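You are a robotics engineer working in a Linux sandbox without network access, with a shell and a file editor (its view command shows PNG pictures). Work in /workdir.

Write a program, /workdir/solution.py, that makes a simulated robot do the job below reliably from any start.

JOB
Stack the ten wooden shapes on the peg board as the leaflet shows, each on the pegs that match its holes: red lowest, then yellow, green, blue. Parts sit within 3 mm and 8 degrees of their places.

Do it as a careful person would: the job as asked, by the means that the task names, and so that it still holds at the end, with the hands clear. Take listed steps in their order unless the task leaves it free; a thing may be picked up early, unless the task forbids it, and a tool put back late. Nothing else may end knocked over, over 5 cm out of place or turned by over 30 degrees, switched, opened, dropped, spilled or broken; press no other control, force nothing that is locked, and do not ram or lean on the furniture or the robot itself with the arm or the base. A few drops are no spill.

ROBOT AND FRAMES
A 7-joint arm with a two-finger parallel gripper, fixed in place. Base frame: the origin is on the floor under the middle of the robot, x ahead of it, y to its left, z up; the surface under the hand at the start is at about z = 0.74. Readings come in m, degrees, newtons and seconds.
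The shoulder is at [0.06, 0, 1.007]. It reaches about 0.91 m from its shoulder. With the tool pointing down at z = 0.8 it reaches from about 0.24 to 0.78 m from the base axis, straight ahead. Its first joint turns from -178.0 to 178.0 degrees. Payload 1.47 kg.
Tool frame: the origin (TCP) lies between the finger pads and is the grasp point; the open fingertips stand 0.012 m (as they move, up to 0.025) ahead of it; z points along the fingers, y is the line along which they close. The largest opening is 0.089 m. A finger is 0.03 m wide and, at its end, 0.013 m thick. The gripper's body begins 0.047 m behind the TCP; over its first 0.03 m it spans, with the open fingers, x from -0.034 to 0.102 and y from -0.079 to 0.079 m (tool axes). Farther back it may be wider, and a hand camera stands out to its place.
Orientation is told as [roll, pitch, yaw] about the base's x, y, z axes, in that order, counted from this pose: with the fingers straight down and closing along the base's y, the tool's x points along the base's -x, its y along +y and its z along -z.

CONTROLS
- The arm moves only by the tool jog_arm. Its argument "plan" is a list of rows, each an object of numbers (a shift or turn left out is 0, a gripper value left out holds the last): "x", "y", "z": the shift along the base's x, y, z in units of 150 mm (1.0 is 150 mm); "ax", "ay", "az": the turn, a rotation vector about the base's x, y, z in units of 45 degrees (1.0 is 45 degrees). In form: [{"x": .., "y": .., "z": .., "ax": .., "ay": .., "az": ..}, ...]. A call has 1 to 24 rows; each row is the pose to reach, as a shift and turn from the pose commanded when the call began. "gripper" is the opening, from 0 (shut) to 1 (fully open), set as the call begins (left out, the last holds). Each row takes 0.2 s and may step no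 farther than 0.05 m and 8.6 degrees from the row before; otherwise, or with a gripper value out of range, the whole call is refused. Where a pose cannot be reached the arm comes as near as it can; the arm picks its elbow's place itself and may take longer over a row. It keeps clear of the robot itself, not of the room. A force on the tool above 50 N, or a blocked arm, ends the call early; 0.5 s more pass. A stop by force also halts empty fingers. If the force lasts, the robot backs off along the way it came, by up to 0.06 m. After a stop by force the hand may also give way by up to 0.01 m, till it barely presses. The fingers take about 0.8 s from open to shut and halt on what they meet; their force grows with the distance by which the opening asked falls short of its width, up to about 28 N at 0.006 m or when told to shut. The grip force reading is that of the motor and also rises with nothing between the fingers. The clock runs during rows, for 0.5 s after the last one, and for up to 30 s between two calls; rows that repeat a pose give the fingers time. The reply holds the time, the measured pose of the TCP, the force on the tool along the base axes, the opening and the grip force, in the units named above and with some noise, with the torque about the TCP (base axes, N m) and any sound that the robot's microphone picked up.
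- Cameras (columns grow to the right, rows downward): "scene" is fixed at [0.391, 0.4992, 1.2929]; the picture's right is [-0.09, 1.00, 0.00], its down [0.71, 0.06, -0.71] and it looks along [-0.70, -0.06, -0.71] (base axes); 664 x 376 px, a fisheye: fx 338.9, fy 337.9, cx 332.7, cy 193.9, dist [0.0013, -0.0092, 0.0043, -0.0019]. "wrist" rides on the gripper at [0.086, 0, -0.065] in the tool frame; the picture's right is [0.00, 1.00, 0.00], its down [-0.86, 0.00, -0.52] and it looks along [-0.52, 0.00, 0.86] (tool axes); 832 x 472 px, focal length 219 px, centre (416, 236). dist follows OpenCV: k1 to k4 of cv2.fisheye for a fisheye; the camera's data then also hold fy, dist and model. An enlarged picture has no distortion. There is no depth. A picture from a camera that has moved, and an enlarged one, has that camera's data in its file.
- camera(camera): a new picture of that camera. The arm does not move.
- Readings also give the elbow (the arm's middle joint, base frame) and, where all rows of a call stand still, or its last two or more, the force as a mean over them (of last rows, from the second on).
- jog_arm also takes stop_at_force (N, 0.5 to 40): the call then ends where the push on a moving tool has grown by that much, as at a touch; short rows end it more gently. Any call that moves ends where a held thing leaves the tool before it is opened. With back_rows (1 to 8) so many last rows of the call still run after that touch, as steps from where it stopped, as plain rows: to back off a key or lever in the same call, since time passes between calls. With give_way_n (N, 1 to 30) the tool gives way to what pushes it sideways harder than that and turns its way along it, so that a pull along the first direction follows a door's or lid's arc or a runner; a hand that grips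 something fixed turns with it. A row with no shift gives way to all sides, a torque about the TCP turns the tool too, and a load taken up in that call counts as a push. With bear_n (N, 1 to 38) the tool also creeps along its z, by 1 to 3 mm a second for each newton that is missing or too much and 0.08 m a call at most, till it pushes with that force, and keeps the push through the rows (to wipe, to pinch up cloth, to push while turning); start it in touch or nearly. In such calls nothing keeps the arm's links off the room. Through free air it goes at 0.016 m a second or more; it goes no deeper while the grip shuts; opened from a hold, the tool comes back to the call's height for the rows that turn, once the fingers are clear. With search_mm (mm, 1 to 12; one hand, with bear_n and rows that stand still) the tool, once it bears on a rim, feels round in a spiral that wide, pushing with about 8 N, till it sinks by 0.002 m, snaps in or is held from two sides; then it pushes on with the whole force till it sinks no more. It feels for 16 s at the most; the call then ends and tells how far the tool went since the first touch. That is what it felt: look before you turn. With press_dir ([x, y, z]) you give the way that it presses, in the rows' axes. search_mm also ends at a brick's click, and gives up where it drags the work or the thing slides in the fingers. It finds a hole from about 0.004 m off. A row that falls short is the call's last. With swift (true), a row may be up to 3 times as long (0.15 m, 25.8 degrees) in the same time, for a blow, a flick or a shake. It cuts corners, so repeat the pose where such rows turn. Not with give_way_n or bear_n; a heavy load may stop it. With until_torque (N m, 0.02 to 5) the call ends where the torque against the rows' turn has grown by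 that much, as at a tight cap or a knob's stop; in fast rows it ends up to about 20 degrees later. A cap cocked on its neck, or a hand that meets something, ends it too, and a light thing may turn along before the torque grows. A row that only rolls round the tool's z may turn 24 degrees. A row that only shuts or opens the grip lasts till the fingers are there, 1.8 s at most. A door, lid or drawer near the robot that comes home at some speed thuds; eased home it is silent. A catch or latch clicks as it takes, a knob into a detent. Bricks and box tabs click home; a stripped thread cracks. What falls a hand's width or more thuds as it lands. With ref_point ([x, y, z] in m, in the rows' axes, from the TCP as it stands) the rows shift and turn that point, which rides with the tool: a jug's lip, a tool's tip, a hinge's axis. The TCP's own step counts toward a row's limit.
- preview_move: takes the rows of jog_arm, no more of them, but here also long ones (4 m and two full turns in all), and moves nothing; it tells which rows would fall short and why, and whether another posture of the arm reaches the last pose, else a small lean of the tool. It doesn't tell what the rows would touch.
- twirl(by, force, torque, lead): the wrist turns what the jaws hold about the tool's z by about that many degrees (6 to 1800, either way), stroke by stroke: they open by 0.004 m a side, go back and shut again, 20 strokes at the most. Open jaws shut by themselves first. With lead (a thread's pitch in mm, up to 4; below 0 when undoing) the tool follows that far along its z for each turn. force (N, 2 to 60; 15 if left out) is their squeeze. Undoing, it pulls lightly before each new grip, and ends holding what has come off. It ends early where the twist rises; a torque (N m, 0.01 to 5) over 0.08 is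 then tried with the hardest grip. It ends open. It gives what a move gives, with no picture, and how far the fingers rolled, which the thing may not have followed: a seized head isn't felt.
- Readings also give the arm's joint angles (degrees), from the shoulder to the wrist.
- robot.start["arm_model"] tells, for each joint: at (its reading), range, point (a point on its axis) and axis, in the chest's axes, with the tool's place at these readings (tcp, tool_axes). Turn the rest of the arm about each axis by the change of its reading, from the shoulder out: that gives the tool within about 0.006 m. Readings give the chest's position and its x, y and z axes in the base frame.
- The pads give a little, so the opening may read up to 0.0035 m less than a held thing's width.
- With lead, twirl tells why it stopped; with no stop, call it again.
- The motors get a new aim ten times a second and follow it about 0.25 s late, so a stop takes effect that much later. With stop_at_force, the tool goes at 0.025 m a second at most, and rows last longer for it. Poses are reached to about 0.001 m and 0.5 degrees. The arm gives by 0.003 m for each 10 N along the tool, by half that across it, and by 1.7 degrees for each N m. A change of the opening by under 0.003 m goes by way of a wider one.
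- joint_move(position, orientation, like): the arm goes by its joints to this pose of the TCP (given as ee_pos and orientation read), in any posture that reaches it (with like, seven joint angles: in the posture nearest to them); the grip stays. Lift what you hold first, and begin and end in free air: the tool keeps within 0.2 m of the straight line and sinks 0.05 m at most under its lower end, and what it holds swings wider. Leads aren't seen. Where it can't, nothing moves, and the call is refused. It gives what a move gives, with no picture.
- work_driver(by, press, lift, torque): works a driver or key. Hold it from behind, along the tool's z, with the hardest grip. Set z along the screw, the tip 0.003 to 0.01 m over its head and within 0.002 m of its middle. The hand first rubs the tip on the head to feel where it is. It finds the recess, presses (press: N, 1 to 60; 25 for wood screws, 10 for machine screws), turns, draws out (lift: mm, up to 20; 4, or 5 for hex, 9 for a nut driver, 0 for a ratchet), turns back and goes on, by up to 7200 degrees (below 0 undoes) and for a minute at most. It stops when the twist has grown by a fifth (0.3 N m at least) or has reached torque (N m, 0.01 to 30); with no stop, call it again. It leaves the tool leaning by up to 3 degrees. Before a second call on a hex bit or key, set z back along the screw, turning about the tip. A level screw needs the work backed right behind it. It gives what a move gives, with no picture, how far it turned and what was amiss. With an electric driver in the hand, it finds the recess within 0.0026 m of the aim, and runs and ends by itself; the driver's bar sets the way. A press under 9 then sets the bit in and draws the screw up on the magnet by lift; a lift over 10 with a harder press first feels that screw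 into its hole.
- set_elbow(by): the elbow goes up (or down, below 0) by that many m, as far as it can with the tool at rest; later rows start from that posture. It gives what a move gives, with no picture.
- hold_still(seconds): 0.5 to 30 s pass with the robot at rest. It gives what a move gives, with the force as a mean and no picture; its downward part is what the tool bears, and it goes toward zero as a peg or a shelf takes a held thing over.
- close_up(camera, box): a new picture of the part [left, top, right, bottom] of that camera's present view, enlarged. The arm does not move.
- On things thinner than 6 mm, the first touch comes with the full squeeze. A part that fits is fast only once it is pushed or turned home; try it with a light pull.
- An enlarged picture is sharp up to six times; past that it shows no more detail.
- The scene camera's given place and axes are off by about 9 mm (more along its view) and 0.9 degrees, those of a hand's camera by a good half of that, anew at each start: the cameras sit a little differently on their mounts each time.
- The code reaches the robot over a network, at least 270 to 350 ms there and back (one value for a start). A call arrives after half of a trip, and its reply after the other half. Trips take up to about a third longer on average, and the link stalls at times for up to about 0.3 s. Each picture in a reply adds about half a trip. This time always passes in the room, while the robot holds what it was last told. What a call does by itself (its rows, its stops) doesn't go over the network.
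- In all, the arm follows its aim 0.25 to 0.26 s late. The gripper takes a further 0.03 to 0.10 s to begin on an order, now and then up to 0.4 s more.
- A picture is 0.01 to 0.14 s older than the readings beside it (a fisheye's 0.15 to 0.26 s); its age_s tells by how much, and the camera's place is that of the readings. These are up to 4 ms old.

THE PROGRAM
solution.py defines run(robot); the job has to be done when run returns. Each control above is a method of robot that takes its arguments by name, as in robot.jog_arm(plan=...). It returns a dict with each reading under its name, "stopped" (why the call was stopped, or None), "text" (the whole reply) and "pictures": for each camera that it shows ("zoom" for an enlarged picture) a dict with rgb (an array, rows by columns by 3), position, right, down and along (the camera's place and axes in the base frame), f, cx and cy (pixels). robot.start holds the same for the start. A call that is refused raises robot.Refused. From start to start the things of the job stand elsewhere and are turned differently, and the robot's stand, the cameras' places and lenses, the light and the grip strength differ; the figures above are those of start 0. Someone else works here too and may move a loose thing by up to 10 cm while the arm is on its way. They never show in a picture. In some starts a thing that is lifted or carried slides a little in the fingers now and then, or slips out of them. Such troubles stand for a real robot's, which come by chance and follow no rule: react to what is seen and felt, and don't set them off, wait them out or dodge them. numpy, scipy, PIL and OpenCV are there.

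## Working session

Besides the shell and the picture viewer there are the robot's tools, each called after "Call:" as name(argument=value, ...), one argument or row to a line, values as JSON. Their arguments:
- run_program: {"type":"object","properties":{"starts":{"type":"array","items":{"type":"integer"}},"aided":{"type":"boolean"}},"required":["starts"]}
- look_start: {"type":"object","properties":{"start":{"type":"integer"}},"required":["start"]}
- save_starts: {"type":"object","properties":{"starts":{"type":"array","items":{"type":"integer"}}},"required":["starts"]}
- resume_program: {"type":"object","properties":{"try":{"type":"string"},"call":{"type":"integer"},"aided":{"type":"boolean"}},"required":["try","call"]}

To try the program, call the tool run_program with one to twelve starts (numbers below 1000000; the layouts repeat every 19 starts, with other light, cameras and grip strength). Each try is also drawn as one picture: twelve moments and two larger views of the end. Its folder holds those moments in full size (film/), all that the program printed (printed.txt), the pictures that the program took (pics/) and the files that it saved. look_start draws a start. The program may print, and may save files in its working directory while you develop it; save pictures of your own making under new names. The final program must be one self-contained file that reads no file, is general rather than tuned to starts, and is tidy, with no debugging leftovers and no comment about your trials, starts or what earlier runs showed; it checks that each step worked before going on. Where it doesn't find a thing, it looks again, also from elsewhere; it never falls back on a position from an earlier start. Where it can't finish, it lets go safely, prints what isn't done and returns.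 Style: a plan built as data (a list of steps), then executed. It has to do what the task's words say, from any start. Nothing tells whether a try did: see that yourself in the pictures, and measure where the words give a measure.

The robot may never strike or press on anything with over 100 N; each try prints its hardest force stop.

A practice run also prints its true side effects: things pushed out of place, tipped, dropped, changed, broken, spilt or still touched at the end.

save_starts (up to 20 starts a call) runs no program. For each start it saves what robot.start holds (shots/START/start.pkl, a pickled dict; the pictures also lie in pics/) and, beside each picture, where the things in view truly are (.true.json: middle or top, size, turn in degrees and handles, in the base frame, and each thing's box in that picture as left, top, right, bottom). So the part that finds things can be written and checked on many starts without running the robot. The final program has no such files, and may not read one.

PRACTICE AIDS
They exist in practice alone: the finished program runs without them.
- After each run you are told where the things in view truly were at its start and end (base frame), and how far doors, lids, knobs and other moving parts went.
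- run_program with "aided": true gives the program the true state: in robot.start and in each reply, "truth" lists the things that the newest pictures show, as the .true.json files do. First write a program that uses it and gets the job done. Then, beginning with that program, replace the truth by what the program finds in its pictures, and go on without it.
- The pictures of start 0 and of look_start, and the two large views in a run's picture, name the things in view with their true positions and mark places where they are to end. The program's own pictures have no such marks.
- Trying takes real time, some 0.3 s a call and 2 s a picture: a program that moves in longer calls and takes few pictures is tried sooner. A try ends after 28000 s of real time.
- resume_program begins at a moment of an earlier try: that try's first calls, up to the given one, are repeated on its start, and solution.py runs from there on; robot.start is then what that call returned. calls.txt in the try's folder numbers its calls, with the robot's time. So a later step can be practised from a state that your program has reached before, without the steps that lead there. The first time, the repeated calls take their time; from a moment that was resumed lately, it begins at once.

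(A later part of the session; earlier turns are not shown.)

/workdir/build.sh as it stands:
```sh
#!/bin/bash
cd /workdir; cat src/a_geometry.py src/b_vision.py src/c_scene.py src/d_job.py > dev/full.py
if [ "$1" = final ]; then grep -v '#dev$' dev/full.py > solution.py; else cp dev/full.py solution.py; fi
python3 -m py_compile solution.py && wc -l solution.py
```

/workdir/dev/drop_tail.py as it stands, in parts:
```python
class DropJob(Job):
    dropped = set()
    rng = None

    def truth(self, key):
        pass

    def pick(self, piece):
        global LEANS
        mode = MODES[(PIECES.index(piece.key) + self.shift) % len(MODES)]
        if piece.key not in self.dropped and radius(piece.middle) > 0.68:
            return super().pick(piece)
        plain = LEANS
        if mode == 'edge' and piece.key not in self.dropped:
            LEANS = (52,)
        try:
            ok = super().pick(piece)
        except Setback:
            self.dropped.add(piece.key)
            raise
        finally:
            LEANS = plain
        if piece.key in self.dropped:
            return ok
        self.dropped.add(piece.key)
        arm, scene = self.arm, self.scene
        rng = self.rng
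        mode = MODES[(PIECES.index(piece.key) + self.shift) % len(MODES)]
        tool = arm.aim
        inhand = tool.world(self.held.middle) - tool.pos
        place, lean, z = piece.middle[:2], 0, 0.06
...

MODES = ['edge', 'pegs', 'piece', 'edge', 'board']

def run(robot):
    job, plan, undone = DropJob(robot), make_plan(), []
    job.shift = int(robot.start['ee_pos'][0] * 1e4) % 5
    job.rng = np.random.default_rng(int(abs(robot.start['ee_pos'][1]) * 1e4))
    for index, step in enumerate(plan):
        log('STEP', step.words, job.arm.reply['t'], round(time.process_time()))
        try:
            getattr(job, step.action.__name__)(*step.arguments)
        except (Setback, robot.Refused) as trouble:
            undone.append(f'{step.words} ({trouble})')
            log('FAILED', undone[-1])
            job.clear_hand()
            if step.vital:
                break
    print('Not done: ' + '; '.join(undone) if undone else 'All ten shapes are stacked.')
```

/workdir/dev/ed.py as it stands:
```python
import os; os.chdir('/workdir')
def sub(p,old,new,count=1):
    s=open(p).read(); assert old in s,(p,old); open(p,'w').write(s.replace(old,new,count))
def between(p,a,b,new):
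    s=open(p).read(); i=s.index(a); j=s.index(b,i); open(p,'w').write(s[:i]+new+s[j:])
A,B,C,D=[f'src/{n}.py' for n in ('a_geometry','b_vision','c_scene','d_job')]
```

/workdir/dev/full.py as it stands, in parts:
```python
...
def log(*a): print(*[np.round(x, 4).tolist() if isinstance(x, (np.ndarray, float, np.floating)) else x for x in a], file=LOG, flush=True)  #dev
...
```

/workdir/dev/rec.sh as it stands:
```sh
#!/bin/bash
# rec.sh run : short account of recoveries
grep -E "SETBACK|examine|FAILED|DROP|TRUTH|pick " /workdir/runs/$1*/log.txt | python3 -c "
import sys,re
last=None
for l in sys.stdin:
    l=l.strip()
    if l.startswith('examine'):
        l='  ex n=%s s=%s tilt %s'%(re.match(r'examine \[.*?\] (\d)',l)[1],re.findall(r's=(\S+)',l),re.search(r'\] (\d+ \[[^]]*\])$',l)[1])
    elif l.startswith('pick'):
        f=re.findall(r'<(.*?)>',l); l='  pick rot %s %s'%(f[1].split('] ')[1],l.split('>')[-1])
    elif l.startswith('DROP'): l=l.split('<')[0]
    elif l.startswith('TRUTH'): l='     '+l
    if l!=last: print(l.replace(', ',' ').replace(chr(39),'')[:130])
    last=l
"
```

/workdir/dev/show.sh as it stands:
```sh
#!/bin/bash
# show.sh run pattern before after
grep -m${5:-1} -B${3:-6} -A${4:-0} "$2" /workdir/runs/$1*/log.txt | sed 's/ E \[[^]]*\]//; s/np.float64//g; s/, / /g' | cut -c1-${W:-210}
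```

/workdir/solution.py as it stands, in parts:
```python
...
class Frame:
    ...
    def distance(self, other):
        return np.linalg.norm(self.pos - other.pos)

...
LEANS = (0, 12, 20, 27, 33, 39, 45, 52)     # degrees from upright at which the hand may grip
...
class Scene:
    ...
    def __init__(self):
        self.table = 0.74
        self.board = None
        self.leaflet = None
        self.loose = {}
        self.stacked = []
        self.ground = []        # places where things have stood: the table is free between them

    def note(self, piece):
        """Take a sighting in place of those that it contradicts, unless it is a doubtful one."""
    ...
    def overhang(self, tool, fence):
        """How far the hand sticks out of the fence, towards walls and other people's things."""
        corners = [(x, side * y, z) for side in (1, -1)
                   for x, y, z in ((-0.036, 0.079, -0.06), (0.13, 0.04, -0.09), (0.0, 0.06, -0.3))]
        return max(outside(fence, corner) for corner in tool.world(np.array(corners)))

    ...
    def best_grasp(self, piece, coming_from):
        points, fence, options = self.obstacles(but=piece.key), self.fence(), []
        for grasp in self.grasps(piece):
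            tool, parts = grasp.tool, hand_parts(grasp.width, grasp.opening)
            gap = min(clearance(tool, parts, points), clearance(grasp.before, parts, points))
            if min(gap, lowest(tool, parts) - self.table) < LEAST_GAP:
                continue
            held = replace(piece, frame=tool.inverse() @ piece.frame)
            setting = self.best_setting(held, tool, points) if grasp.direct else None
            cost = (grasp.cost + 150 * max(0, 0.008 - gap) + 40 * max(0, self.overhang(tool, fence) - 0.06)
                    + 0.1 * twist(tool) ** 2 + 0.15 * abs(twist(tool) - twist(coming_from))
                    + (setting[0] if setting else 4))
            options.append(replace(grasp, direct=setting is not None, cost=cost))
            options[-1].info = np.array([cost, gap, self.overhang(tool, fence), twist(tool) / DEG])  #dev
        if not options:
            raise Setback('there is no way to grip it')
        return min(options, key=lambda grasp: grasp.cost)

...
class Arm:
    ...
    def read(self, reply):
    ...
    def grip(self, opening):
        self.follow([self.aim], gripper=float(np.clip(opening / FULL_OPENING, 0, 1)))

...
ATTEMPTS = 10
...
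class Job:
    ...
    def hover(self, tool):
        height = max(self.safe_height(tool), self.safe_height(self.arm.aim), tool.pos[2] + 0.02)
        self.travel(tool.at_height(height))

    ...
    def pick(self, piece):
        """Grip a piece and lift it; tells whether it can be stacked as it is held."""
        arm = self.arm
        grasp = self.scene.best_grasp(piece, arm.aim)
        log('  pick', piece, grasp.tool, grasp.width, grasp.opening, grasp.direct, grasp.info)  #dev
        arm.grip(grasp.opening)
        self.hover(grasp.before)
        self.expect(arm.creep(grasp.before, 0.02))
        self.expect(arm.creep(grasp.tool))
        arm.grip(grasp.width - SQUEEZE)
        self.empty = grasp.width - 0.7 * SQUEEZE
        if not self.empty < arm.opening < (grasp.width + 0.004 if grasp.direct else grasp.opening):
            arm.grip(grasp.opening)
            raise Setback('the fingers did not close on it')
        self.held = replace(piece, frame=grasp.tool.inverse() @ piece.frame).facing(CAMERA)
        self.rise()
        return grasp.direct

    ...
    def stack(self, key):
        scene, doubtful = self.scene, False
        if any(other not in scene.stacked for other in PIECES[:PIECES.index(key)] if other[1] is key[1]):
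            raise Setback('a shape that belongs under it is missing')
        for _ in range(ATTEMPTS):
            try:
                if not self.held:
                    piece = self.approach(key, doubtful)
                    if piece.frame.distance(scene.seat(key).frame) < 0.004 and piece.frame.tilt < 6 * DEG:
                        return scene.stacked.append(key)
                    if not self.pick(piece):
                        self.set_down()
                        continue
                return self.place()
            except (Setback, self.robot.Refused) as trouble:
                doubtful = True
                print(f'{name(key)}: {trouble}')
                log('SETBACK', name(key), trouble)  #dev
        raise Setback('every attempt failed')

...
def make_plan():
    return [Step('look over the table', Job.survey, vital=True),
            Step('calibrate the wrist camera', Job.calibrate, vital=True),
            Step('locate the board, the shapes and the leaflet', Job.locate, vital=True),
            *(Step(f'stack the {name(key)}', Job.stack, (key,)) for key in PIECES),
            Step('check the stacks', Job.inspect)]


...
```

```bash
cd /workdir && dev/rec.sh 017_start15 | awk '!s[$0]++' | head -24; W=200 dev/show.sh 017_start15 "SETBACK yellow triangle" 6 0 1
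```

```text
  pick rot [-180.0 0.0 3.2]  0.0557 0.0737 True [0.5537 0.0131 0.0282 -48.4594]
SETBACK yellow oblong it is not seated
  ex n=3 s=[0.87 0.63] tilt 5 [0.1577 0.45 0.7701]
SETBACK yellow oblong there is no way to grip it
  ex n=3 s=[0.78 0.58] tilt 12 [0.1577 0.4498 0.7707]
  ex n=3 s=[0.84 0.60] tilt 6 [0.1574 0.4499 0.7704]
  ex n=3 s=[0.78 0.54] tilt 8 [0.1574 0.4497 0.7705]
  ex n=3 s=[0.85 0.62] tilt 6 [0.1574 0.4498 0.7706]
  ex n=3 s=[0.80 0.56] tilt 20 [0.1578 0.4494 0.772]
  ex n=3 s=[0.86 0.61] tilt 6 [0.1577 0.4498 0.7704]
  ex n=3 s=[0.77 0.59] tilt 14 [0.1577 0.4497 0.7714]
  ex n=3 s=[0.85 0.61] tilt 5 [0.1576 0.4499 0.7702]
  ex n=3 s=[0.78 0.54] tilt 11 [0.1575 0.4497 0.7707]
  ex n=3 s=[0.44 0.63] tilt 90 [0.2877 0.4276 0.7599]
  pick rot [-179.8 0.0 51.0]  0.0524 0.076 False [5.5086 0.0062 -0.027 -10.9393]
SETBACK yellow triangle the arm did not get there (stopped in row 12: the force on the tool changed by as much as was asked; the c
  ex n=3 s=[0.48 0.63] tilt 89 [0.288 0.4282 0.7594]
  pick rot [-179.8 0.0 51.3]  0.0524 0.076 False [5.7143 0.0052 -0.0264 -10.6834]
  ex n=3 s=[0.48 0.63] tilt 90 [0.2876 0.4277 0.7596]
  pick rot [-179.8 0.0 49.3]  0.0524 0.076 False [5.4654 0.0069 -0.0267 -12.6657]
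  ex n=3 s=[0.47 0.65] tilt 90 [0.2874 0.4277 0.7591]
  pick rot [-179.5 0.0 49.9]  0.0524 0.076 False [7.0133 0.0067 -0.0268 -12.1082]
  ex n=3 s=[0.45 0.64] tilt 89 [0.288 0.4279 0.76]
  pick rot [-179.0 0.0 50.3]  0.0524 0.076 False [5.6141 0.0061 -0.0259 -11.6887]
  examine [0.2869 0.428 0.7596] 3 [yellow oblong <[282.4 422.2 765.2] [-81.3 56.8 -29.5]> s=0.44 [] yellow triangle <[282.7 421.4 759.8] [-89.2 -59.8 -39.7]> s=0.63 []] 90 [0.2877 0.4276 0.7599]
  pick yellow triangle <[282.7 421.4 759.8] [-89.2 -59.8 -39.7]> s=0.63 [] <[287.8 427.7 764.1] [-179.8 0.0 51.0]> 0.0524 0.076 False [5.5086 0.0062 -0.027 -10.9393]
   jog 1573.1 1 {'gripper': 0.8536571421516778} <[292.6 417.8 909.8] [-179.7 0.2 -38.9]> err [-0.2 -0.2 0.0] 0.4 F [-0.4 -0.6 -0.3] w 0.0765 0.1 J [39 5 22 121 -2 54 102]  
   jog 1576.5 13 {} <[287.9 427.3 885.2] [-179.9 0.2 51.0]> err [-0.0 -0.3 0.6] 0.2 F [0.3 -0.2 -0.3] w 0.0765 0.1 J [34 10 29 121 -6 51 15]  
   jog 1579.8 4 {'stop_at_force': 6} <[286.7 428.2 822.8] [-179.9 0.3 50.8]> err [-1.2 0.6 -0.7] 0.4 F [-1.1 -0.2 0.7] w 0.0765 0.1 J [36 17 27 124 -11 42 19]  
   jog 1583.2 12 {'stop_at_force': 6} <[288.8 428.4 772.8] [180.0 0.2 50.8]> err [1.0 0.7 8.7] 0.3 F [0.3 0.4 1.8] w 0.0765 0.2 J [38 23 24 124 -16 35 22] stopped in row 12: the force on the tool chan
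SETBACK yellow triangle the arm did not get there (stopped in row 12: the force on the tool changed by as much as was asked; the commanded pose now lies on the row's line as far along as the tool got)
```

View /workdir/runs/017_start15/film.png

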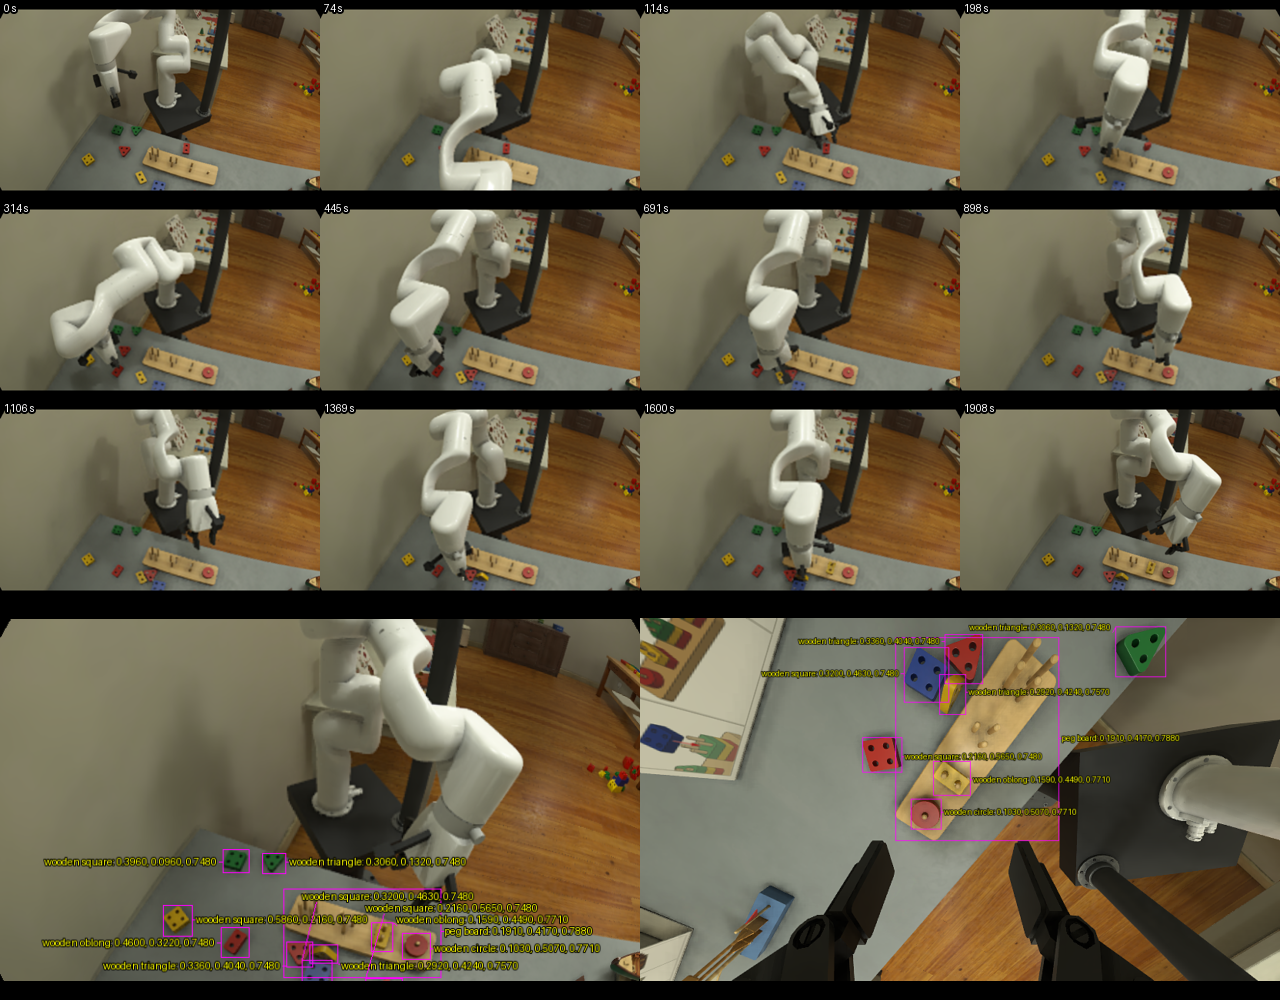

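```bash
cd /workdir && cat > dev/e7.py <<'EOF'
from ed import *
sub(C,'''        self.ground = []        # places where things have stood: the table is free between them
''','''        self.ground = []        # places where things have stood: the table is free between them
        self.tried = []         # tool frames of the grips tried on the piece in turn
''')
sub(C,'''            cost = (grasp.cost + 150''','''            repeats = sum(tool.distance(other) < 0.012 and abs(tool.rot[:, 1] @ other.rot[:, 1]) > 0.95
                          for other in self.tried)
            cost = (grasp.cost + 2.5 * repeats + 150''')
sub(C,''' * max(0, 0.008 - gap) + 40 * max(0, self.overhang(tool, fence) - 0.06)
''',''' * max(0, 0.008 - gap)
                    + 40 * max(0, self.overhang(tool, fence) - 0.06)
''')
sub(D,'''        arm.grip(grasp.opening)
        self.hover(grasp.before)''','''        self.scene.tried.append(grasp.tool)
        arm.grip(grasp.opening)
        self.hover(grasp.before)''')
sub(D,'''        for _ in range(ATTEMPTS):
''','''        scene.tried = []
        for _ in range(ATTEMPTS):
''')
EOF
PYTHONPATH=dev python3 dev/e7.py; python3 - <<'EOF'
s=open('/workdir/dev/drop_tail.py').read()
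s=s.replace("MODES = ['edge', 'pegs', 'piece', 'edge', 'board']","MODES = ['edge']")
s=s.replace("        plain = LEANS\n","""        global closings
        plain, usual = LEANS, closings
        if piece.frame.tilt > 1.2 and piece.key not in self.faced:
            self.faced.add(piece.key)
            closings = lambda p: list(usual(p))[-2:]
""").replace("            LEANS = plain\n","            LEANS, closings = plain, usual\n").replace("    rng = None\n","    rng = None\n    faced = set()\n")
s=s.replace("job, plan, undone = DropJob(robot), make_plan(), []","job, plan, undone = DropJob(robot), make_plan()[:7], []")
open('/workdir/dev/drop_tail2.py','w').write(s)
EOF
./build.sh && cat dev/drop_tail2.py >> solution.py && python3 -m py_compile solution.py
```

```text
1499 solution.py
```

Call:
run_program(
  starts=[15,1],
  aided=true,
)

```text
start 15: the program ran to its end; ended at 848 s after 353 calls; force stops 0; side effects: none; picture: runs/018_start15/film.png
truly, at the start (base frame, m): peg board middle [0.191, 0.417, 0.788], turned -45.0 degrees; wooden circle middle [0.371, 0.618, 0.748], turned -138.0 degrees; wooden oblong middle [0.119, 0.343, 0.748], turned -34.0 degrees; wooden oblong middle [0.372, 0.392, 0.748], turned 4.0 degrees; wooden triangle middle [0.401, 0.235, 0.748], turned -26.0 degrees; wooden triangle middle [0.099, 0.702, 0.748], turned -119.0 degrees; wooden triangle middle [0.306, 0.132, 0.748], turned -147.0 degrees; wooden square middle [0.214, 0.568, 0.748], turned 177.0 degrees; wooden square middle [0.586, 0.216, 0.748], turned 112.0 degrees; wooden square middle [0.396, 0.096, 0.748], turned 51.0 degrees; wooden square middle [0.32, 0.463, 0.748], turned -130.0 degrees
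truly, at the end (base frame, m): peg board middle [0.191, 0.417, 0.788], turned -45.0 degrees; wooden circle middle [0.102, 0.506, 0.771], turned 35.0 degrees; wooden oblong middle [0.158, 0.45, 0.771], turned -45.0 degrees; wooden oblong middle [0.372, 0.392, 0.748], turned 4.0 degrees; wooden triangle middle [0.212, 0.392, 0.771], turned 75.0 degrees; wooden triangle middle [0.099, 0.702, 0.748], turned -119.0 degrees; wooden triangle middle [0.306, 0.132, 0.748], turned -147.0 degrees; wooden square middle [0.28, 0.328, 0.771], turned -46.0 degrees; wooden square middle [0.586, 0.216, 0.748], turned 112.0 degrees; wooden square middle [0.396, 0.096, 0.748], turned 51.0 degrees; wooden square middle [0.32, 0.463, 0.748], turned -130.0 degrees
red circle: the fingers did not close on it
red circle: the arm did not get there (None)
red circle: it does not sit well in the fingers
red oblong: dropped on purpose: edge
red triangle: dropped on purpose: edge
red square: dropped on purpose: edge
All ten shapes are stacked.

start 1: the program ran to its end; ended at 874 s after 339 calls; force stops 0; side effects: none; picture: runs/018_start1/film.png
truly, at the start (base frame, m): peg board middle [0.261, 0.409, 0.788], turned 126.0 degrees; wooden circle middle [0.001, 0.698, 0.748], turned -111.0 degrees; wooden oblong middle [0.494, 0.313, 0.748], turned 119.0 degrees; wooden oblong middle [0.329, 0.643, 0.748], turned 173.0 degrees; wooden triangle middle [0.618, 0.222, 0.748], turned 164.0 degrees; wooden triangle middle [0.117, 0.726, 0.748], turned 44.0 degrees; wooden triangle middle [0.569, 0.127, 0.748], turned 75.0 degrees; wooden square middle [-0.061, 0.571, 0.748], turned -176.0 degrees; wooden square middle [0.432, 0.479, 0.748], turned 178.0 degrees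; wooden square middle [0.456, 0.07, 0.748], turned 146.0 degrees; wooden square middle [0.405, 0.158, 0.748], turned 112.0 degrees
truly, at the end (base frame, m): peg board middle [0.261, 0.409, 0.788], turned 126.0 degrees; wooden circle middle [0.335, 0.306, 0.771], turned -150.0 degrees; wooden oblong middle [0.288, 0.372, 0.771], turned 125.0 degrees; wooden oblong middle [0.329, 0.643, 0.748], turned 173.0 degrees; wooden triangle middle [0.239, 0.446, 0.771], turned 6.0 degrees; wooden triangle middle [0.117, 0.726, 0.748], turned 44.0 degrees; wooden triangle middle [0.569, 0.127, 0.748], turned 75.0 degrees; wooden square middle [0.188, 0.51, 0.771], turned 126.0 degrees; wooden square middle [0.432, 0.479, 0.748], turned 178.0 degrees; wooden square middle [0.456, 0.07, 0.748], turned 146.0 degrees; wooden square middle [0.405, 0.158, 0.748], turned 112.0 degrees; shape stacker leaflet middle [0.539, 0.666, 0.873], turned -47.0 degrees; pennant middle [-0.013, 0.854, 0.783], turned 135.0 degrees
red circle: the arm did not get there (None)
red circle: it does not sit well in the fingers
red circle: the fingers did not close on it
red oblong: dropped on purpose: edge
red triangle: the arm did not get there (None)
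red triangle: it does not sit well in the fingers
red square: dropped on purpose: edge
All ten shapes are stacked.
```

```bash
cd /workdir && dev/rec.sh 018_start15 | grep -v TRUTH | head -40; dev/rec.sh 018_start1/ | grep -v TRUTH | head -12; W=260 dev/show.sh 018_start15 "did not get there" 9 0 1
```

```text
  pick rot [-180.0 0.0 -146.9]  0.0516 0.0696 True [2.0 0.0235 0.0776 149.7695]
SETBACK red circle the fingers did not close on it
  ex n=3 s=[0.95] tilt 3 [0.3057 0.5455 0.7481]
  pick rot [180.0 -52.0 111.3]  0.0516 0.0696 False [8.7044 0.0115 -0.0225 46.1184]
DROP red circle edge 
SETBACK red circle the arm did not get there (None)
SETBACK red circle it does not sit well in the fingers
  ex n=3 s=[0.94] tilt 3 [0.3209 0.587 0.7478]
  pick rot [180.0 0.0 -23.9]  0.0516 0.0696 True [0.86 0.0313 0.0526 -90.0135]
  pick rot [180.0 -52.0 86.2]  0.0317 0.0702 False [9.6964 0.0109 0.0166 5.8369]
DROP red oblong edge 
SETBACK red oblong dropped on purpose: edge
  ex n=3 s=[0.89] tilt 89 [0.118 0.3453 0.7667]
  pick rot [179.0 0.0 -4.7]  0.016 0.042 False [8.2942 0.0212 -0.0257 -85.1445]
  ex n=3 s=[0.90] tilt 89 [0.3174 0.5869 0.7667]
  pick rot [179.9 0.0 70.6]  0.0317 0.0497 False [5.2605 0.0189 0.0852 4.2553]
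  ex n=3 s=[0.92] tilt 3 [0.3162 0.5816 0.748]
  pick rot [-180.0 0.0 129.3]  0.0557 0.0737 True [0.3414 0.0274 0.0531 63.0112]
  pick rot [180.0 -52.0 33.7]  0.0524 0.0704 False [8.5383 0.0141 0.0086 0.1509]
DROP red triangle edge 
SETBACK red triangle dropped on purpose: edge
  ex n=3 s=[0.94] tilt 90 [0.4067 0.2174 0.7592]
  pick rot [179.7 0.0 -55.9]  0.016 0.042 False [8.2785 0.05 0.0352 -88.0328]
  ex n=3 s=[0.91] tilt 90 [0.4619 0.265 0.7592]
  pick rot [178.7 0.0 35.5]  0.0524 0.076 False [6.8019 0.0478 0.0476 2.0495]
  ex n=3 s=[0.94] tilt 2 [0.4635 0.2586 0.7478]
  pick rot [180.0 0.0 70.8]  0.0524 0.0704 True [0.3601 0.0304 0.0389 38.6766]
  pick rot [180.0 -52.0 177.2]  0.0522 0.0702 False [9.8321 0.0253 0.0783 102.9618]
DROP red square edge 
SETBACK red square dropped on purpose: edge
  ex n=3 s=[0.89] tilt 89 [0.2106 0.5699 0.7648]
  pick rot [-179.4 0.0 88.4]  0.016 0.042 False [8.3225 0.0414 0.042 13.1964]
  ex n=3 s=[0.89] tilt 90 [0.2145 0.5793 0.7647]
  pick rot [180.0 0.0 -1.3]  0.0522 0.0702 False [4.2395 0.0387 -0.0097 -76.3724]
  ex n=3 s=[0.93] tilt 1 [0.2773 0.5801 0.7469]
  pick rot [180.0 0.0 171.7]  0.0522 0.0702 True [1.3202 0.0379 0.0188 102.1968]
   jog 112.1 1 {'gripper': 0.4898876404494382} <[308.8 537.8 769.4] [-179.8 -51.8 110.9]> err [0.1 -0.1 0.1] 0.3 F [-0.3 -0.7 -0.1] w 0.0519 27.6 J [18 44 43 115 75 18 -136]  
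   jog 114.6 8 {} <[307.4 538.7 885.2] [179.9 -51.8 111.5]> err [-1.3 0.9 0.5] 0.2 F [-0.9 -0.2 0.5] w 0.0519 27.5 J [16 25 44 119 67 28 -116]  
DROP red circle edge <[297.7 565.8 776.9] [180.0 38.0 111.3]>
   jog 118.1 13 {} <[298.9 561.6 885.1] [180.0 31.0 111.2]> err [1.2 -4.2 0.4] 7.0 F [-0.1 0.7 0.6] w 0.0519 26.8 J [75 70 1 22 -20 113 -40]  ['out of reach approached as far as the arm can: row 13 (row 13: the arm is stretched; short by 0.005 m and 7.0 degree
   jog 119.2 1 {} <[298.6 561.7 884.6] [-179.8 30.9 111.4]> err [0.9 -4.1 -0.1] 7.1 F [-1.0 0.1 -0.3] w 0.0519 27.3 J [75 70 1 22 -20 113 -40]  ['out of reach approached as far as the arm can: row 1 (row 1: the arm is stretched; short by 0.004 m and 7.0 degree
   jog 122.0 9 {} <[314.8 394.6 991.3] [-179.9 0.2 57.1]> err [-1.2 0.4 1.6] 0.2 F [-0.3 0.3 0.3] w 0.0519 27.2 J [56 -1 1 114 0 67 0]  
   untangle <[316.0 394.2 989.7] [180.0 0.0 57.0]> <[315.9 394.4 989.7] [-179.9 0.3 57.2]> [56.0 -0.5 1.0 113.6 0.1 67.1 -0.2] None
   jog 126.3 9 {} <[303.4 541.2 899.5] [179.7 32.4 103.3]> err [5.7 -24.6 14.8] 9.6 F [0.1 -0.1 -0.5] w 0.0519 27.1 J [72 68 4 22 -22 117 -34]  ['out of reach approached as far as the arm can: row 8 (row 8: the arm is stretched; short by 0.006 m and 2.0 degree
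   jog 127.7 2 {} <[302.5 541.5 898.3] [179.8 32.6 103.8]> err [4.8 -24.3 13.6] 9.2 F [-0.8 -0.1 -1.5] w 0.0519 27.5 J [73 68 4 22 -22 117 -34]  ['out of reach approached as far as the arm can: row 1 (row 1: the arm is stretched; short by 0.014 m and 5.0 degre
SETBACK red circle the arm did not get there (None)grep: /workdir/runs/018_start1/*/log.txt: No such file or directory
```

```bash
cd /workdir && ./build.sh && cat > dev/check.py <<'EOF'
# check.py RUNPREFIX : short account of each try from its log
import glob,sys,re
for d in sorted(glob.glob(f'/workdir/runs/{sys.argv[1]}*')):
    L=open(d+'/log.txt').read().split('\n')
    print(d.split('/')[-1],'examine',sum(l.startswith('  examine') for l in L),'untangle',sum(l.startswith('   untangle') for l in L),
      'lower',sum(l.startswith('  lowered') for l in L),'blocked',sum('was blocked' in l for l in L),'short',sum('out of reach' in l for l in L),
      'cpu',[l for l in L if l.startswith('STEP')][-1].split()[-1], 'calib',[l.split()[-1] for l in L if l.startswith('calib')])
EOF
```

```text
1499 solution.py
```

Call:
run_program(
  starts=[50,51,52,53,54,55,56,57,58,59],
)

```text
start 50: the program ran to its end; ended at 628 s after 299 calls; force stops 0; side effects: none; picture: runs/019_start50/film.png
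truly, at the start (base frame, m): peg board middle [0.292, 0.341, 0.788], turned 136.0 degrees; wooden circle middle [0.019, 0.745, 0.748], turned -164.0 degrees; wooden oblong middle [0.308, 0.537, 0.748], turned -97.0 degrees; wooden oblong middle [0.112, 0.457, 0.748], turned 125.0 degrees; wooden triangle middle [0.489, 0.191, 0.748], turned -158.0 degrees; wooden triangle middle [0.241, 0.589, 0.748], turned 146.0 degrees; wooden triangle middle [0.381, 0.487, 0.748], turned 96.0 degrees; wooden square middle [0.196, 0.69, 0.748], turned -46.0 degrees; wooden square middle [0.593, 0.477, 0.748], turned -71.0 degrees; wooden square middle [0.591, 0.344, 0.748], turned -19.0 degrees; wooden square middle [0.496, 0.45, 0.748], turned -99.0 degrees
truly, at the end (base frame, m): peg board middle [0.292, 0.341, 0.788], turned 136.0 degrees; wooden circle middle [0.382, 0.252, 0.771], turned -151.0 degrees; wooden oblong middle [0.325, 0.308, 0.771], turned -44.0 degrees; wooden oblong middle [0.325, 0.308, 0.787], turned 136.0 degrees; wooden triangle middle [0.26, 0.363, 0.771], turned 135.0 degrees; wooden triangle middle [0.26, 0.363, 0.787], turned 136.0 degrees; wooden triangle middle [0.261, 0.364, 0.803], turned 136.0 degrees; wooden square middle [0.202, 0.429, 0.771], turned -44.0 degrees; wooden square middle [0.202, 0.429, 0.787], turned -44.0 degrees; wooden square middle [0.202, 0.428, 0.803], turned -44.0 degrees; wooden square middle [0.201, 0.428, 0.819], turned -44.0 degrees
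red triangle: the fingers did not close on it
All ten shapes are stacked.

start 51: the program ran to its end; ended at 640 s after 297 calls; force stops 0; side effects: none; picture: runs/019_start51/film.png
truly, at the start (base frame, m): peg board middle [0.119, 0.521, 0.788], turned 149.0 degrees; wooden circle middle [0.41, 0.481, 0.748], turned 35.0 degrees; wooden oblong middle [0.616, 0.37, 0.748], turned -111.0 degrees; wooden oblong middle [0.219, 0.684, 0.748], turned -38.0 degrees; wooden triangle middle [0.579, 0.253, 0.748], turned -68.0 degrees; wooden triangle middle [-0.035, 0.704, 0.748], turned 178.0 degrees; wooden triangle middle [0.52, 0.152, 0.748], turned -145.0 degrees; wooden square middle [0.153, 0.743, 0.748], turned 177.0 degrees; wooden square middle [0.337, 0.369, 0.748], turned 92.0 degrees; wooden square middle [0.512, 0.334, 0.748], turned -62.0 degrees; wooden square middle [0.327, 0.595, 0.748], turned 121.0 degrees
truly, at the end (base frame, m): peg board middle [0.119, 0.522, 0.788], turned 148.0 degrees; wooden circle middle [0.225, 0.455, 0.771], turned 45.0 degrees; wooden oblong middle [0.158, 0.497, 0.771], turned -32.0 degrees; wooden oblong middle [0.158, 0.498, 0.787], turned -32.0 degrees; wooden triangle middle [0.093, 0.541, 0.787], turned -92.0 degrees; wooden triangle middle [0.093, 0.542, 0.803], turned -92.0 degrees; wooden square middle [0.013, 0.588, 0.771], turned -122.0 degrees; wooden square middle [0.013, 0.588, 0.787], turned 58.0 degrees; wooden square middle [0.011, 0.589, 0.803], turned -32.0 degrees; wooden square middle [0.013, 0.588, 0.819], turned 148.0 degrees
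red triangle: the fingers did not close on it
All ten shapes are stacked.

start 52: the program ran to its end; ended at 689 s after 327 calls; force stops 0; side effects: none; picture: runs/019_start52/film.png
truly, at the start (base frame, m): peg board middle [0.178, 0.468, 0.788], turned -41.0 degrees; wooden circle middle [0.123, 0.704, 0.748], turned -69.0 degrees; wooden oblong middle [0.364, 0.304, 0.748], turned 161.0 degrees; wooden oblong middle [0.192, 0.815, 0.748], turned -141.0 degrees; wooden triangle middle [0.569, 0.389, 0.748], turned 149.0 degrees; wooden triangle middle [0.014, 0.725, 0.748], turned -55.0 degrees; wooden triangle middle [0.609, 0.235, 0.748], turned -39.0 degrees; wooden square middle [0.305, 0.694, 0.748], turned 171.0 degrees; wooden square middle [0.321, 0.561, 0.748], turned 3.0 degrees; wooden square middle [0.464, 0.326, 0.748], turned 101.0 degrees; wooden square middle [0.224, 0.599, 0.748], turned 113.0 degrees
truly, at the end (base frame, m): peg board middle [0.178, 0.467, 0.788], turned -41.0 degrees; wooden circle middle [0.084, 0.549, 0.771], turned -88.0 degrees; wooden oblong middle [0.143, 0.497, 0.771], turned 139.0 degrees; wooden oblong middle [0.144, 0.496, 0.787], turned -41.0 degrees; wooden triangle middle [0.201, 0.443, 0.771], turned 79.0 degrees; wooden triangle middle [0.211, 0.446, 0.787], turned -41.0 degrees; wooden triangle middle [0.211, 0.446, 0.803], turned -41.0 degrees; wooden square middle [0.273, 0.384, 0.771], turned -131.0 degrees; wooden square middle [0.273, 0.384, 0.787], turned 49.0 degrees; wooden square middle [0.273, 0.384, 0.803], turned 138.0 degrees; wooden square middle [0.274, 0.384, 0.819], turned 139.0 degrees
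green triangle: the arm did not get there (None)
All ten shapes are stacked.

start 53: the program ran to its end; ended at 521 s after 247 calls; force stops 0; side effects: none; picture: runs/019_start53/film.png
truly, at the start (base frame, m): peg board middle [0.191, 0.417, 0.788], turned -45.0 degrees; wooden circle middle [0.371, 0.618, 0.748], turned -138.0 degrees; wooden oblong middle [0.119, 0.343, 0.748], turned -34.0 degrees; wooden oblong middle [0.372, 0.392, 0.748], turned 4.0 degrees; wooden triangle middle [0.401, 0.235, 0.748], turned -26.0 degrees; wooden triangle middle [0.099, 0.702, 0.748], turned -119.0 degrees; wooden triangle middle [0.306, 0.132, 0.748], turned -147.0 degrees; wooden square middle [0.214, 0.568, 0.748], turned 177.0 degrees; wooden square middle [0.586, 0.216, 0.748], turned 112.0 degrees; wooden square middle [0.396, 0.096, 0.748], turned 51.0 degrees; wooden square middle [0.32, 0.463, 0.748], turned -130.0 degrees
truly, at the end (base frame, m): peg board middle [0.191, 0.417, 0.788], turned -45.0 degrees; wooden circle middle [0.101, 0.506, 0.771], turned 129.0 degrees; wooden oblong middle [0.159, 0.45, 0.771], turned -45.0 degrees; wooden oblong middle [0.159, 0.449, 0.787], turned 135.0 degrees; wooden triangle middle [0.212, 0.392, 0.771], turned 75.0 degrees; wooden triangle middle [0.22, 0.384, 0.787], turned -165.0 degrees; wooden triangle middle [0.222, 0.395, 0.803], turned -45.0 degrees; wooden square middle [0.28, 0.328, 0.771], turned -135.0 degrees; wooden square middle [0.279, 0.328, 0.787], turned 135.0 degrees; wooden square middle [0.28, 0.329, 0.803], turned 135.0 degrees; wooden square middle [0.28, 0.329, 0.819], turned -135.0 degrees
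All ten shapes are stacked.

start 54: the program ran to its end; ended at 564 s after 276 calls; force stops 0; side effects: none; picture: runs/019_start54/film.png
truly, at the start (base frame, m): peg board middle [0.155, 0.417, 0.788], turned -60.0 degrees; wooden circle middle [0.194, 0.672, 0.748], turned 65.0 degrees; wooden oblong middle [0.341, 0.153, 0.748], turned -124.0 degrees; wooden oblong middle [0.332, 0.605, 0.748], turned 175.0 degrees; wooden triangle middle [0.451, 0.48, 0.748], turned 67.0 degrees; wooden triangle middle [0.19, 0.801, 0.748], turned 20.0 degrees; wooden triangle middle [0.377, 0.267, 0.748], turned 22.0 degrees; wooden square middle [-0.024, 0.695, 0.748], turned -176.0 degrees; wooden square middle [0.245, 0.543, 0.748], turned -115.0 degrees; wooden square middle [0.533, 0.382, 0.748], turned 8.0 degrees; wooden square middle [0.102, 0.694, 0.748], turned -44.0 degrees
truly, at the end (base frame, m): peg board middle [0.156, 0.417, 0.788], turned -60.0 degrees; wooden circle middle [0.093, 0.525, 0.771], turned 103.0 degrees; wooden oblong middle [0.133, 0.457, 0.771], turned -60.0 degrees; wooden oblong middle [0.132, 0.456, 0.787], turned 120.0 degrees; wooden triangle middle [0.169, 0.388, 0.771], turned 59.0 degrees; wooden triangle middle [0.169, 0.388, 0.787], turned 60.0 degrees; wooden triangle middle [0.169, 0.387, 0.803], turned 60.0 degrees; wooden square middle [0.219, 0.308, 0.771], turned -151.0 degrees; wooden square middle [0.219, 0.308, 0.787], turned -61.0 degrees; wooden square middle [0.218, 0.307, 0.803], turned -60.0 degrees; wooden square middle [0.219, 0.308, 0.819], turned 30.0 degrees
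All ten shapes are stacked.

start 55: the program ran to its end; ended at 587 s after 275 calls; force stops 0; side effects: none; picture: runs/019_start55/film.png
truly, at the start (base frame, m): peg board middle [0.267, 0.55, 0.788], turned 34.0 degrees; wooden circle middle [0.139, 0.622, 0.748], turned -31.0 degrees; wooden oblong middle [0.491, 0.077, 0.748], turned -133.0 degrees; wooden oblong middle [0.455, 0.452, 0.748], turned 68.0 degrees; wooden triangle middle [0.604, 0.334, 0.748], turned -154.0 degrees; wooden triangle middle [-0.001, 0.661, 0.748], turned 1.0 degrees; wooden triangle middle [0.429, 0.352, 0.748], turned 60.0 degrees; wooden square middle [0.079, 0.789, 0.748], turned 110.0 degrees; wooden square middle [0.306, 0.409, 0.748], turned -61.0 degrees; wooden square middle [0.366, 0.289, 0.748], turned 42.0 degrees; wooden square middle [0.264, 0.297, 0.748], turned 55.0 degrees
truly, at the end (base frame, m): peg board middle [0.266, 0.55, 0.788], turned 34.0 degrees; wooden circle middle [0.162, 0.478, 0.771], turned -30.0 degrees; wooden oblong middle [0.227, 0.523, 0.771], turned -145.0 degrees; wooden oblong middle [0.228, 0.523, 0.787], turned 34.0 degrees; wooden triangle middle [0.304, 0.572, 0.771], turned -86.0 degrees; wooden triangle middle [0.294, 0.576, 0.787], turned 35.0 degrees; wooden triangle middle [0.293, 0.576, 0.803], turned 35.0 degrees; wooden square middle [0.369, 0.621, 0.771], turned 124.0 degrees; wooden square middle [0.37, 0.62, 0.787], turned 34.0 degrees; wooden square middle [0.37, 0.621, 0.803], turned 124.0 degrees; wooden square middle [0.37, 0.62, 0.819], turned 125.0 degrees; shape stacker leaflet middle [0.558, 0.721, 0.873], turned -47.0 degrees
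red triangle: the fingers did not close on it
All ten shapes are stacked.

start 56: the program ran to its end; ended at 740 s after 341 calls; force stops 0; side effects: none; picture: runs/019_start56/film.png
truly, at the start (base frame, m): peg board middle [0.309, 0.394, 0.788], turned -37.0 degrees; wooden circle middle [0.082, 0.704, 0.748], turned -44.0 degrees; wooden oblong middle [0.725, 0.317, 0.748], turned -162.0 degrees; wooden oblong middle [0.253, 0.274, 0.748], turned 50.0 degrees; wooden triangle middle [0.677, 0.147, 0.748], turned -179.0 degrees; wooden triangle middle [0.331, 0.573, 0.748], turned -139.0 degrees; wooden triangle middle [0.455, 0.187, 0.748], turned -114.0 degrees; wooden square middle [0.14, 0.644, 0.748], turned -45.0 degrees; wooden square middle [0.508, 0.09, 0.748], turned -126.0 degrees; wooden square middle [0.584, 0.261, 0.748], turned 47.0 degrees; wooden square middle [0.503, 0.503, 0.748], turned -59.0 degrees
truly, at the end (base frame, m): peg board middle [0.308, 0.394, 0.788], turned -37.0 degrees; wooden circle middle [0.207, 0.469, 0.771], turned -57.0 degrees; wooden oblong middle [0.272, 0.421, 0.771], turned -37.0 degrees; wooden oblong middle [0.272, 0.421, 0.787], turned -37.0 degrees; wooden triangle middle [0.341, 0.365, 0.771], turned -157.0 degrees; wooden triangle middle [0.341, 0.365, 0.787], turned -157.0 degrees; wooden triangle middle [0.341, 0.365, 0.803], turned -157.0 degrees; wooden square middle [0.409, 0.318, 0.771], turned -127.0 degrees; wooden square middle [0.409, 0.318, 0.787], turned -127.0 degrees; wooden square middle [0.408, 0.317, 0.803], turned 53.0 degrees; wooden square middle [0.409, 0.317, 0.819], turned -127.0 degrees
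red square: it slipped out of the fingers
yellow square: it slipped out of the fingers
green square: it slipped out of the fingers
blue square: it slipped out of the fingers
All ten shapes are stacked.

start 57: the program ran to its end; ended at 555 s after 287 calls; force stops 0; side effects: none; picture: runs/019_start57/film.png
truly, at the start (base frame, m): peg board middle [0.315, 0.461, 0.788], turned -49.0 degrees; wooden circle middle [0.223, 0.716, 0.748], turned 93.0 degrees; wooden oblong middle [0.4, 0.577, 0.748], turned 140.0 degrees; wooden oblong middle [0.039, 0.587, 0.748], turned 135.0 degrees; wooden triangle middle [0.319, 0.623, 0.748], turned -133.0 degrees; wooden triangle middle [0.129, 0.678, 0.748], turned 72.0 degrees; wooden triangle middle [0.588, 0.121, 0.748], turned -29.0 degrees; wooden square middle [0.276, 0.814, 0.748], turned -33.0 degrees; wooden square middle [0.521, 0.318, 0.748], turned -71.0 degrees; wooden square middle [0.711, 0.254, 0.748], turned 169.0 degrees; wooden square middle [0.302, 0.317, 0.748], turned -24.0 degrees
truly, at the end (base frame, m): peg board middle [0.315, 0.46, 0.788], turned -48.0 degrees; wooden circle middle [0.231, 0.553, 0.771], turned 64.0 degrees; wooden oblong middle [0.284, 0.494, 0.771], turned 132.0 degrees; wooden oblong middle [0.285, 0.493, 0.787], turned 132.0 degrees; wooden triangle middle [0.334, 0.432, 0.787], turned 72.0 degrees; wooden triangle middle [0.345, 0.435, 0.803], turned -48.0 degrees; wooden square middle [0.399, 0.366, 0.771], turned -139.0 degrees; wooden square middle [0.398, 0.366, 0.787], turned -49.0 degrees; wooden square middle [0.398, 0.366, 0.803], turned 131.0 degrees; wooden square middle [0.399, 0.366, 0.819], turned -48.0 degrees; shape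 stacker leaflet middle [0.588, 0.717, 0.873], turned -47.0 degrees
All ten shapes are stacked.

start 58: the program ran to its end; ended at 554 s after 263 calls; force stops 0; side effects: none; picture: runs/019_start58/film.png
truly, at the start (base frame, m): peg board middle [0.261, 0.409, 0.788], turned 126.0 degrees; wooden circle middle [0.001, 0.698, 0.748], turned -111.0 degrees; wooden oblong middle [0.494, 0.313, 0.748], turned 119.0 degrees; wooden oblong middle [0.329, 0.643, 0.748], turned 173.0 degrees; wooden triangle middle [0.618, 0.222, 0.748], turned 164.0 degrees; wooden triangle middle [0.118, 0.726, 0.748], turned 44.0 degrees; wooden triangle middle [0.569, 0.127, 0.748], turned 75.0 degrees; wooden square middle [-0.061, 0.571, 0.748], turned -176.0 degrees; wooden square middle [0.432, 0.479, 0.748], turned 177.0 degrees; wooden square middle [0.456, 0.07, 0.748], turned 146.0 degrees; wooden square middle [0.405, 0.158, 0.748], turned 112.0 degrees
truly, at the end (base frame, m): peg board middle [0.261, 0.409, 0.788], turned 126.0 degrees; wooden circle middle [0.333, 0.307, 0.771], turned -157.0 degrees; wooden oblong middle [0.287, 0.372, 0.771], turned 126.0 degrees; wooden oblong middle [0.287, 0.372, 0.787], turned 126.0 degrees; wooden triangle middle [0.238, 0.447, 0.771], turned 6.0 degrees; wooden triangle middle [0.238, 0.445, 0.787], turned 5.0 degrees; wooden triangle middle [0.234, 0.437, 0.803], turned 126.0 degrees; wooden square middle [0.187, 0.511, 0.771], turned -55.0 degrees; wooden square middle [0.187, 0.511, 0.787], turned 125.0 degrees; wooden square middle [0.188, 0.511, 0.803], turned -145.0 degrees; wooden square middle [0.188, 0.511, 0.819], turned -144.0 degrees
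All ten shapes are stacked.

start 59: the program ran to its end; ended at 572 s after 265 calls; force stops 0; side effects: none; picture: runs/019_start59/film.png
truly, at the start (base frame, m): peg board middle [0.275, 0.503, 0.788], turned 133.0 degrees; wooden circle middle [0.056, 0.614, 0.748], turned 41.0 degrees; wooden oblong middle [0.452, 0.452, 0.748], turned -136.0 degrees; wooden oblong middle [0.285, 0.748, 0.748], turned 129.0 degrees; wooden triangle middle [0.411, 0.592, 0.748], turned -72.0 degrees; wooden triangle middle [0.031, 0.721, 0.748], turned 78.0 degrees; wooden triangle middle [0.635, 0.284, 0.748], turned -122.0 degrees; wooden square middle [0.3, 0.639, 0.748], turned -51.0 degrees; wooden square middle [0.499, 0.321, 0.748], turned 73.0 degrees; wooden square middle [0.51, 0.531, 0.748], turned -66.0 degrees; wooden square middle [0.153, 0.466, 0.748], turned -174.0 degrees
truly, at the end (base frame, m): peg board middle [0.275, 0.503, 0.788], turned 133.0 degrees; wooden circle middle [0.36, 0.41, 0.771], turned 63.0 degrees; wooden oblong middle [0.306, 0.469, 0.771], turned -47.0 degrees; wooden oblong middle [0.306, 0.469, 0.787], turned 133.0 degrees; wooden triangle middle [0.256, 0.529, 0.771], turned -107.0 degrees; wooden triangle middle [0.249, 0.537, 0.787], turned 13.0 degrees; wooden triangle middle [0.255, 0.529, 0.803], turned -107.0 degrees; wooden square middle [0.19, 0.595, 0.771], turned -47.0 degrees; wooden square middle [0.19, 0.595, 0.787], turned 133.0 degrees; wooden square middle [0.19, 0.595, 0.803], turned -47.0 degrees; wooden square middle [0.19, 0.595, 0.819], turned 133.0 degrees
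All ten shapes are stacked.
```

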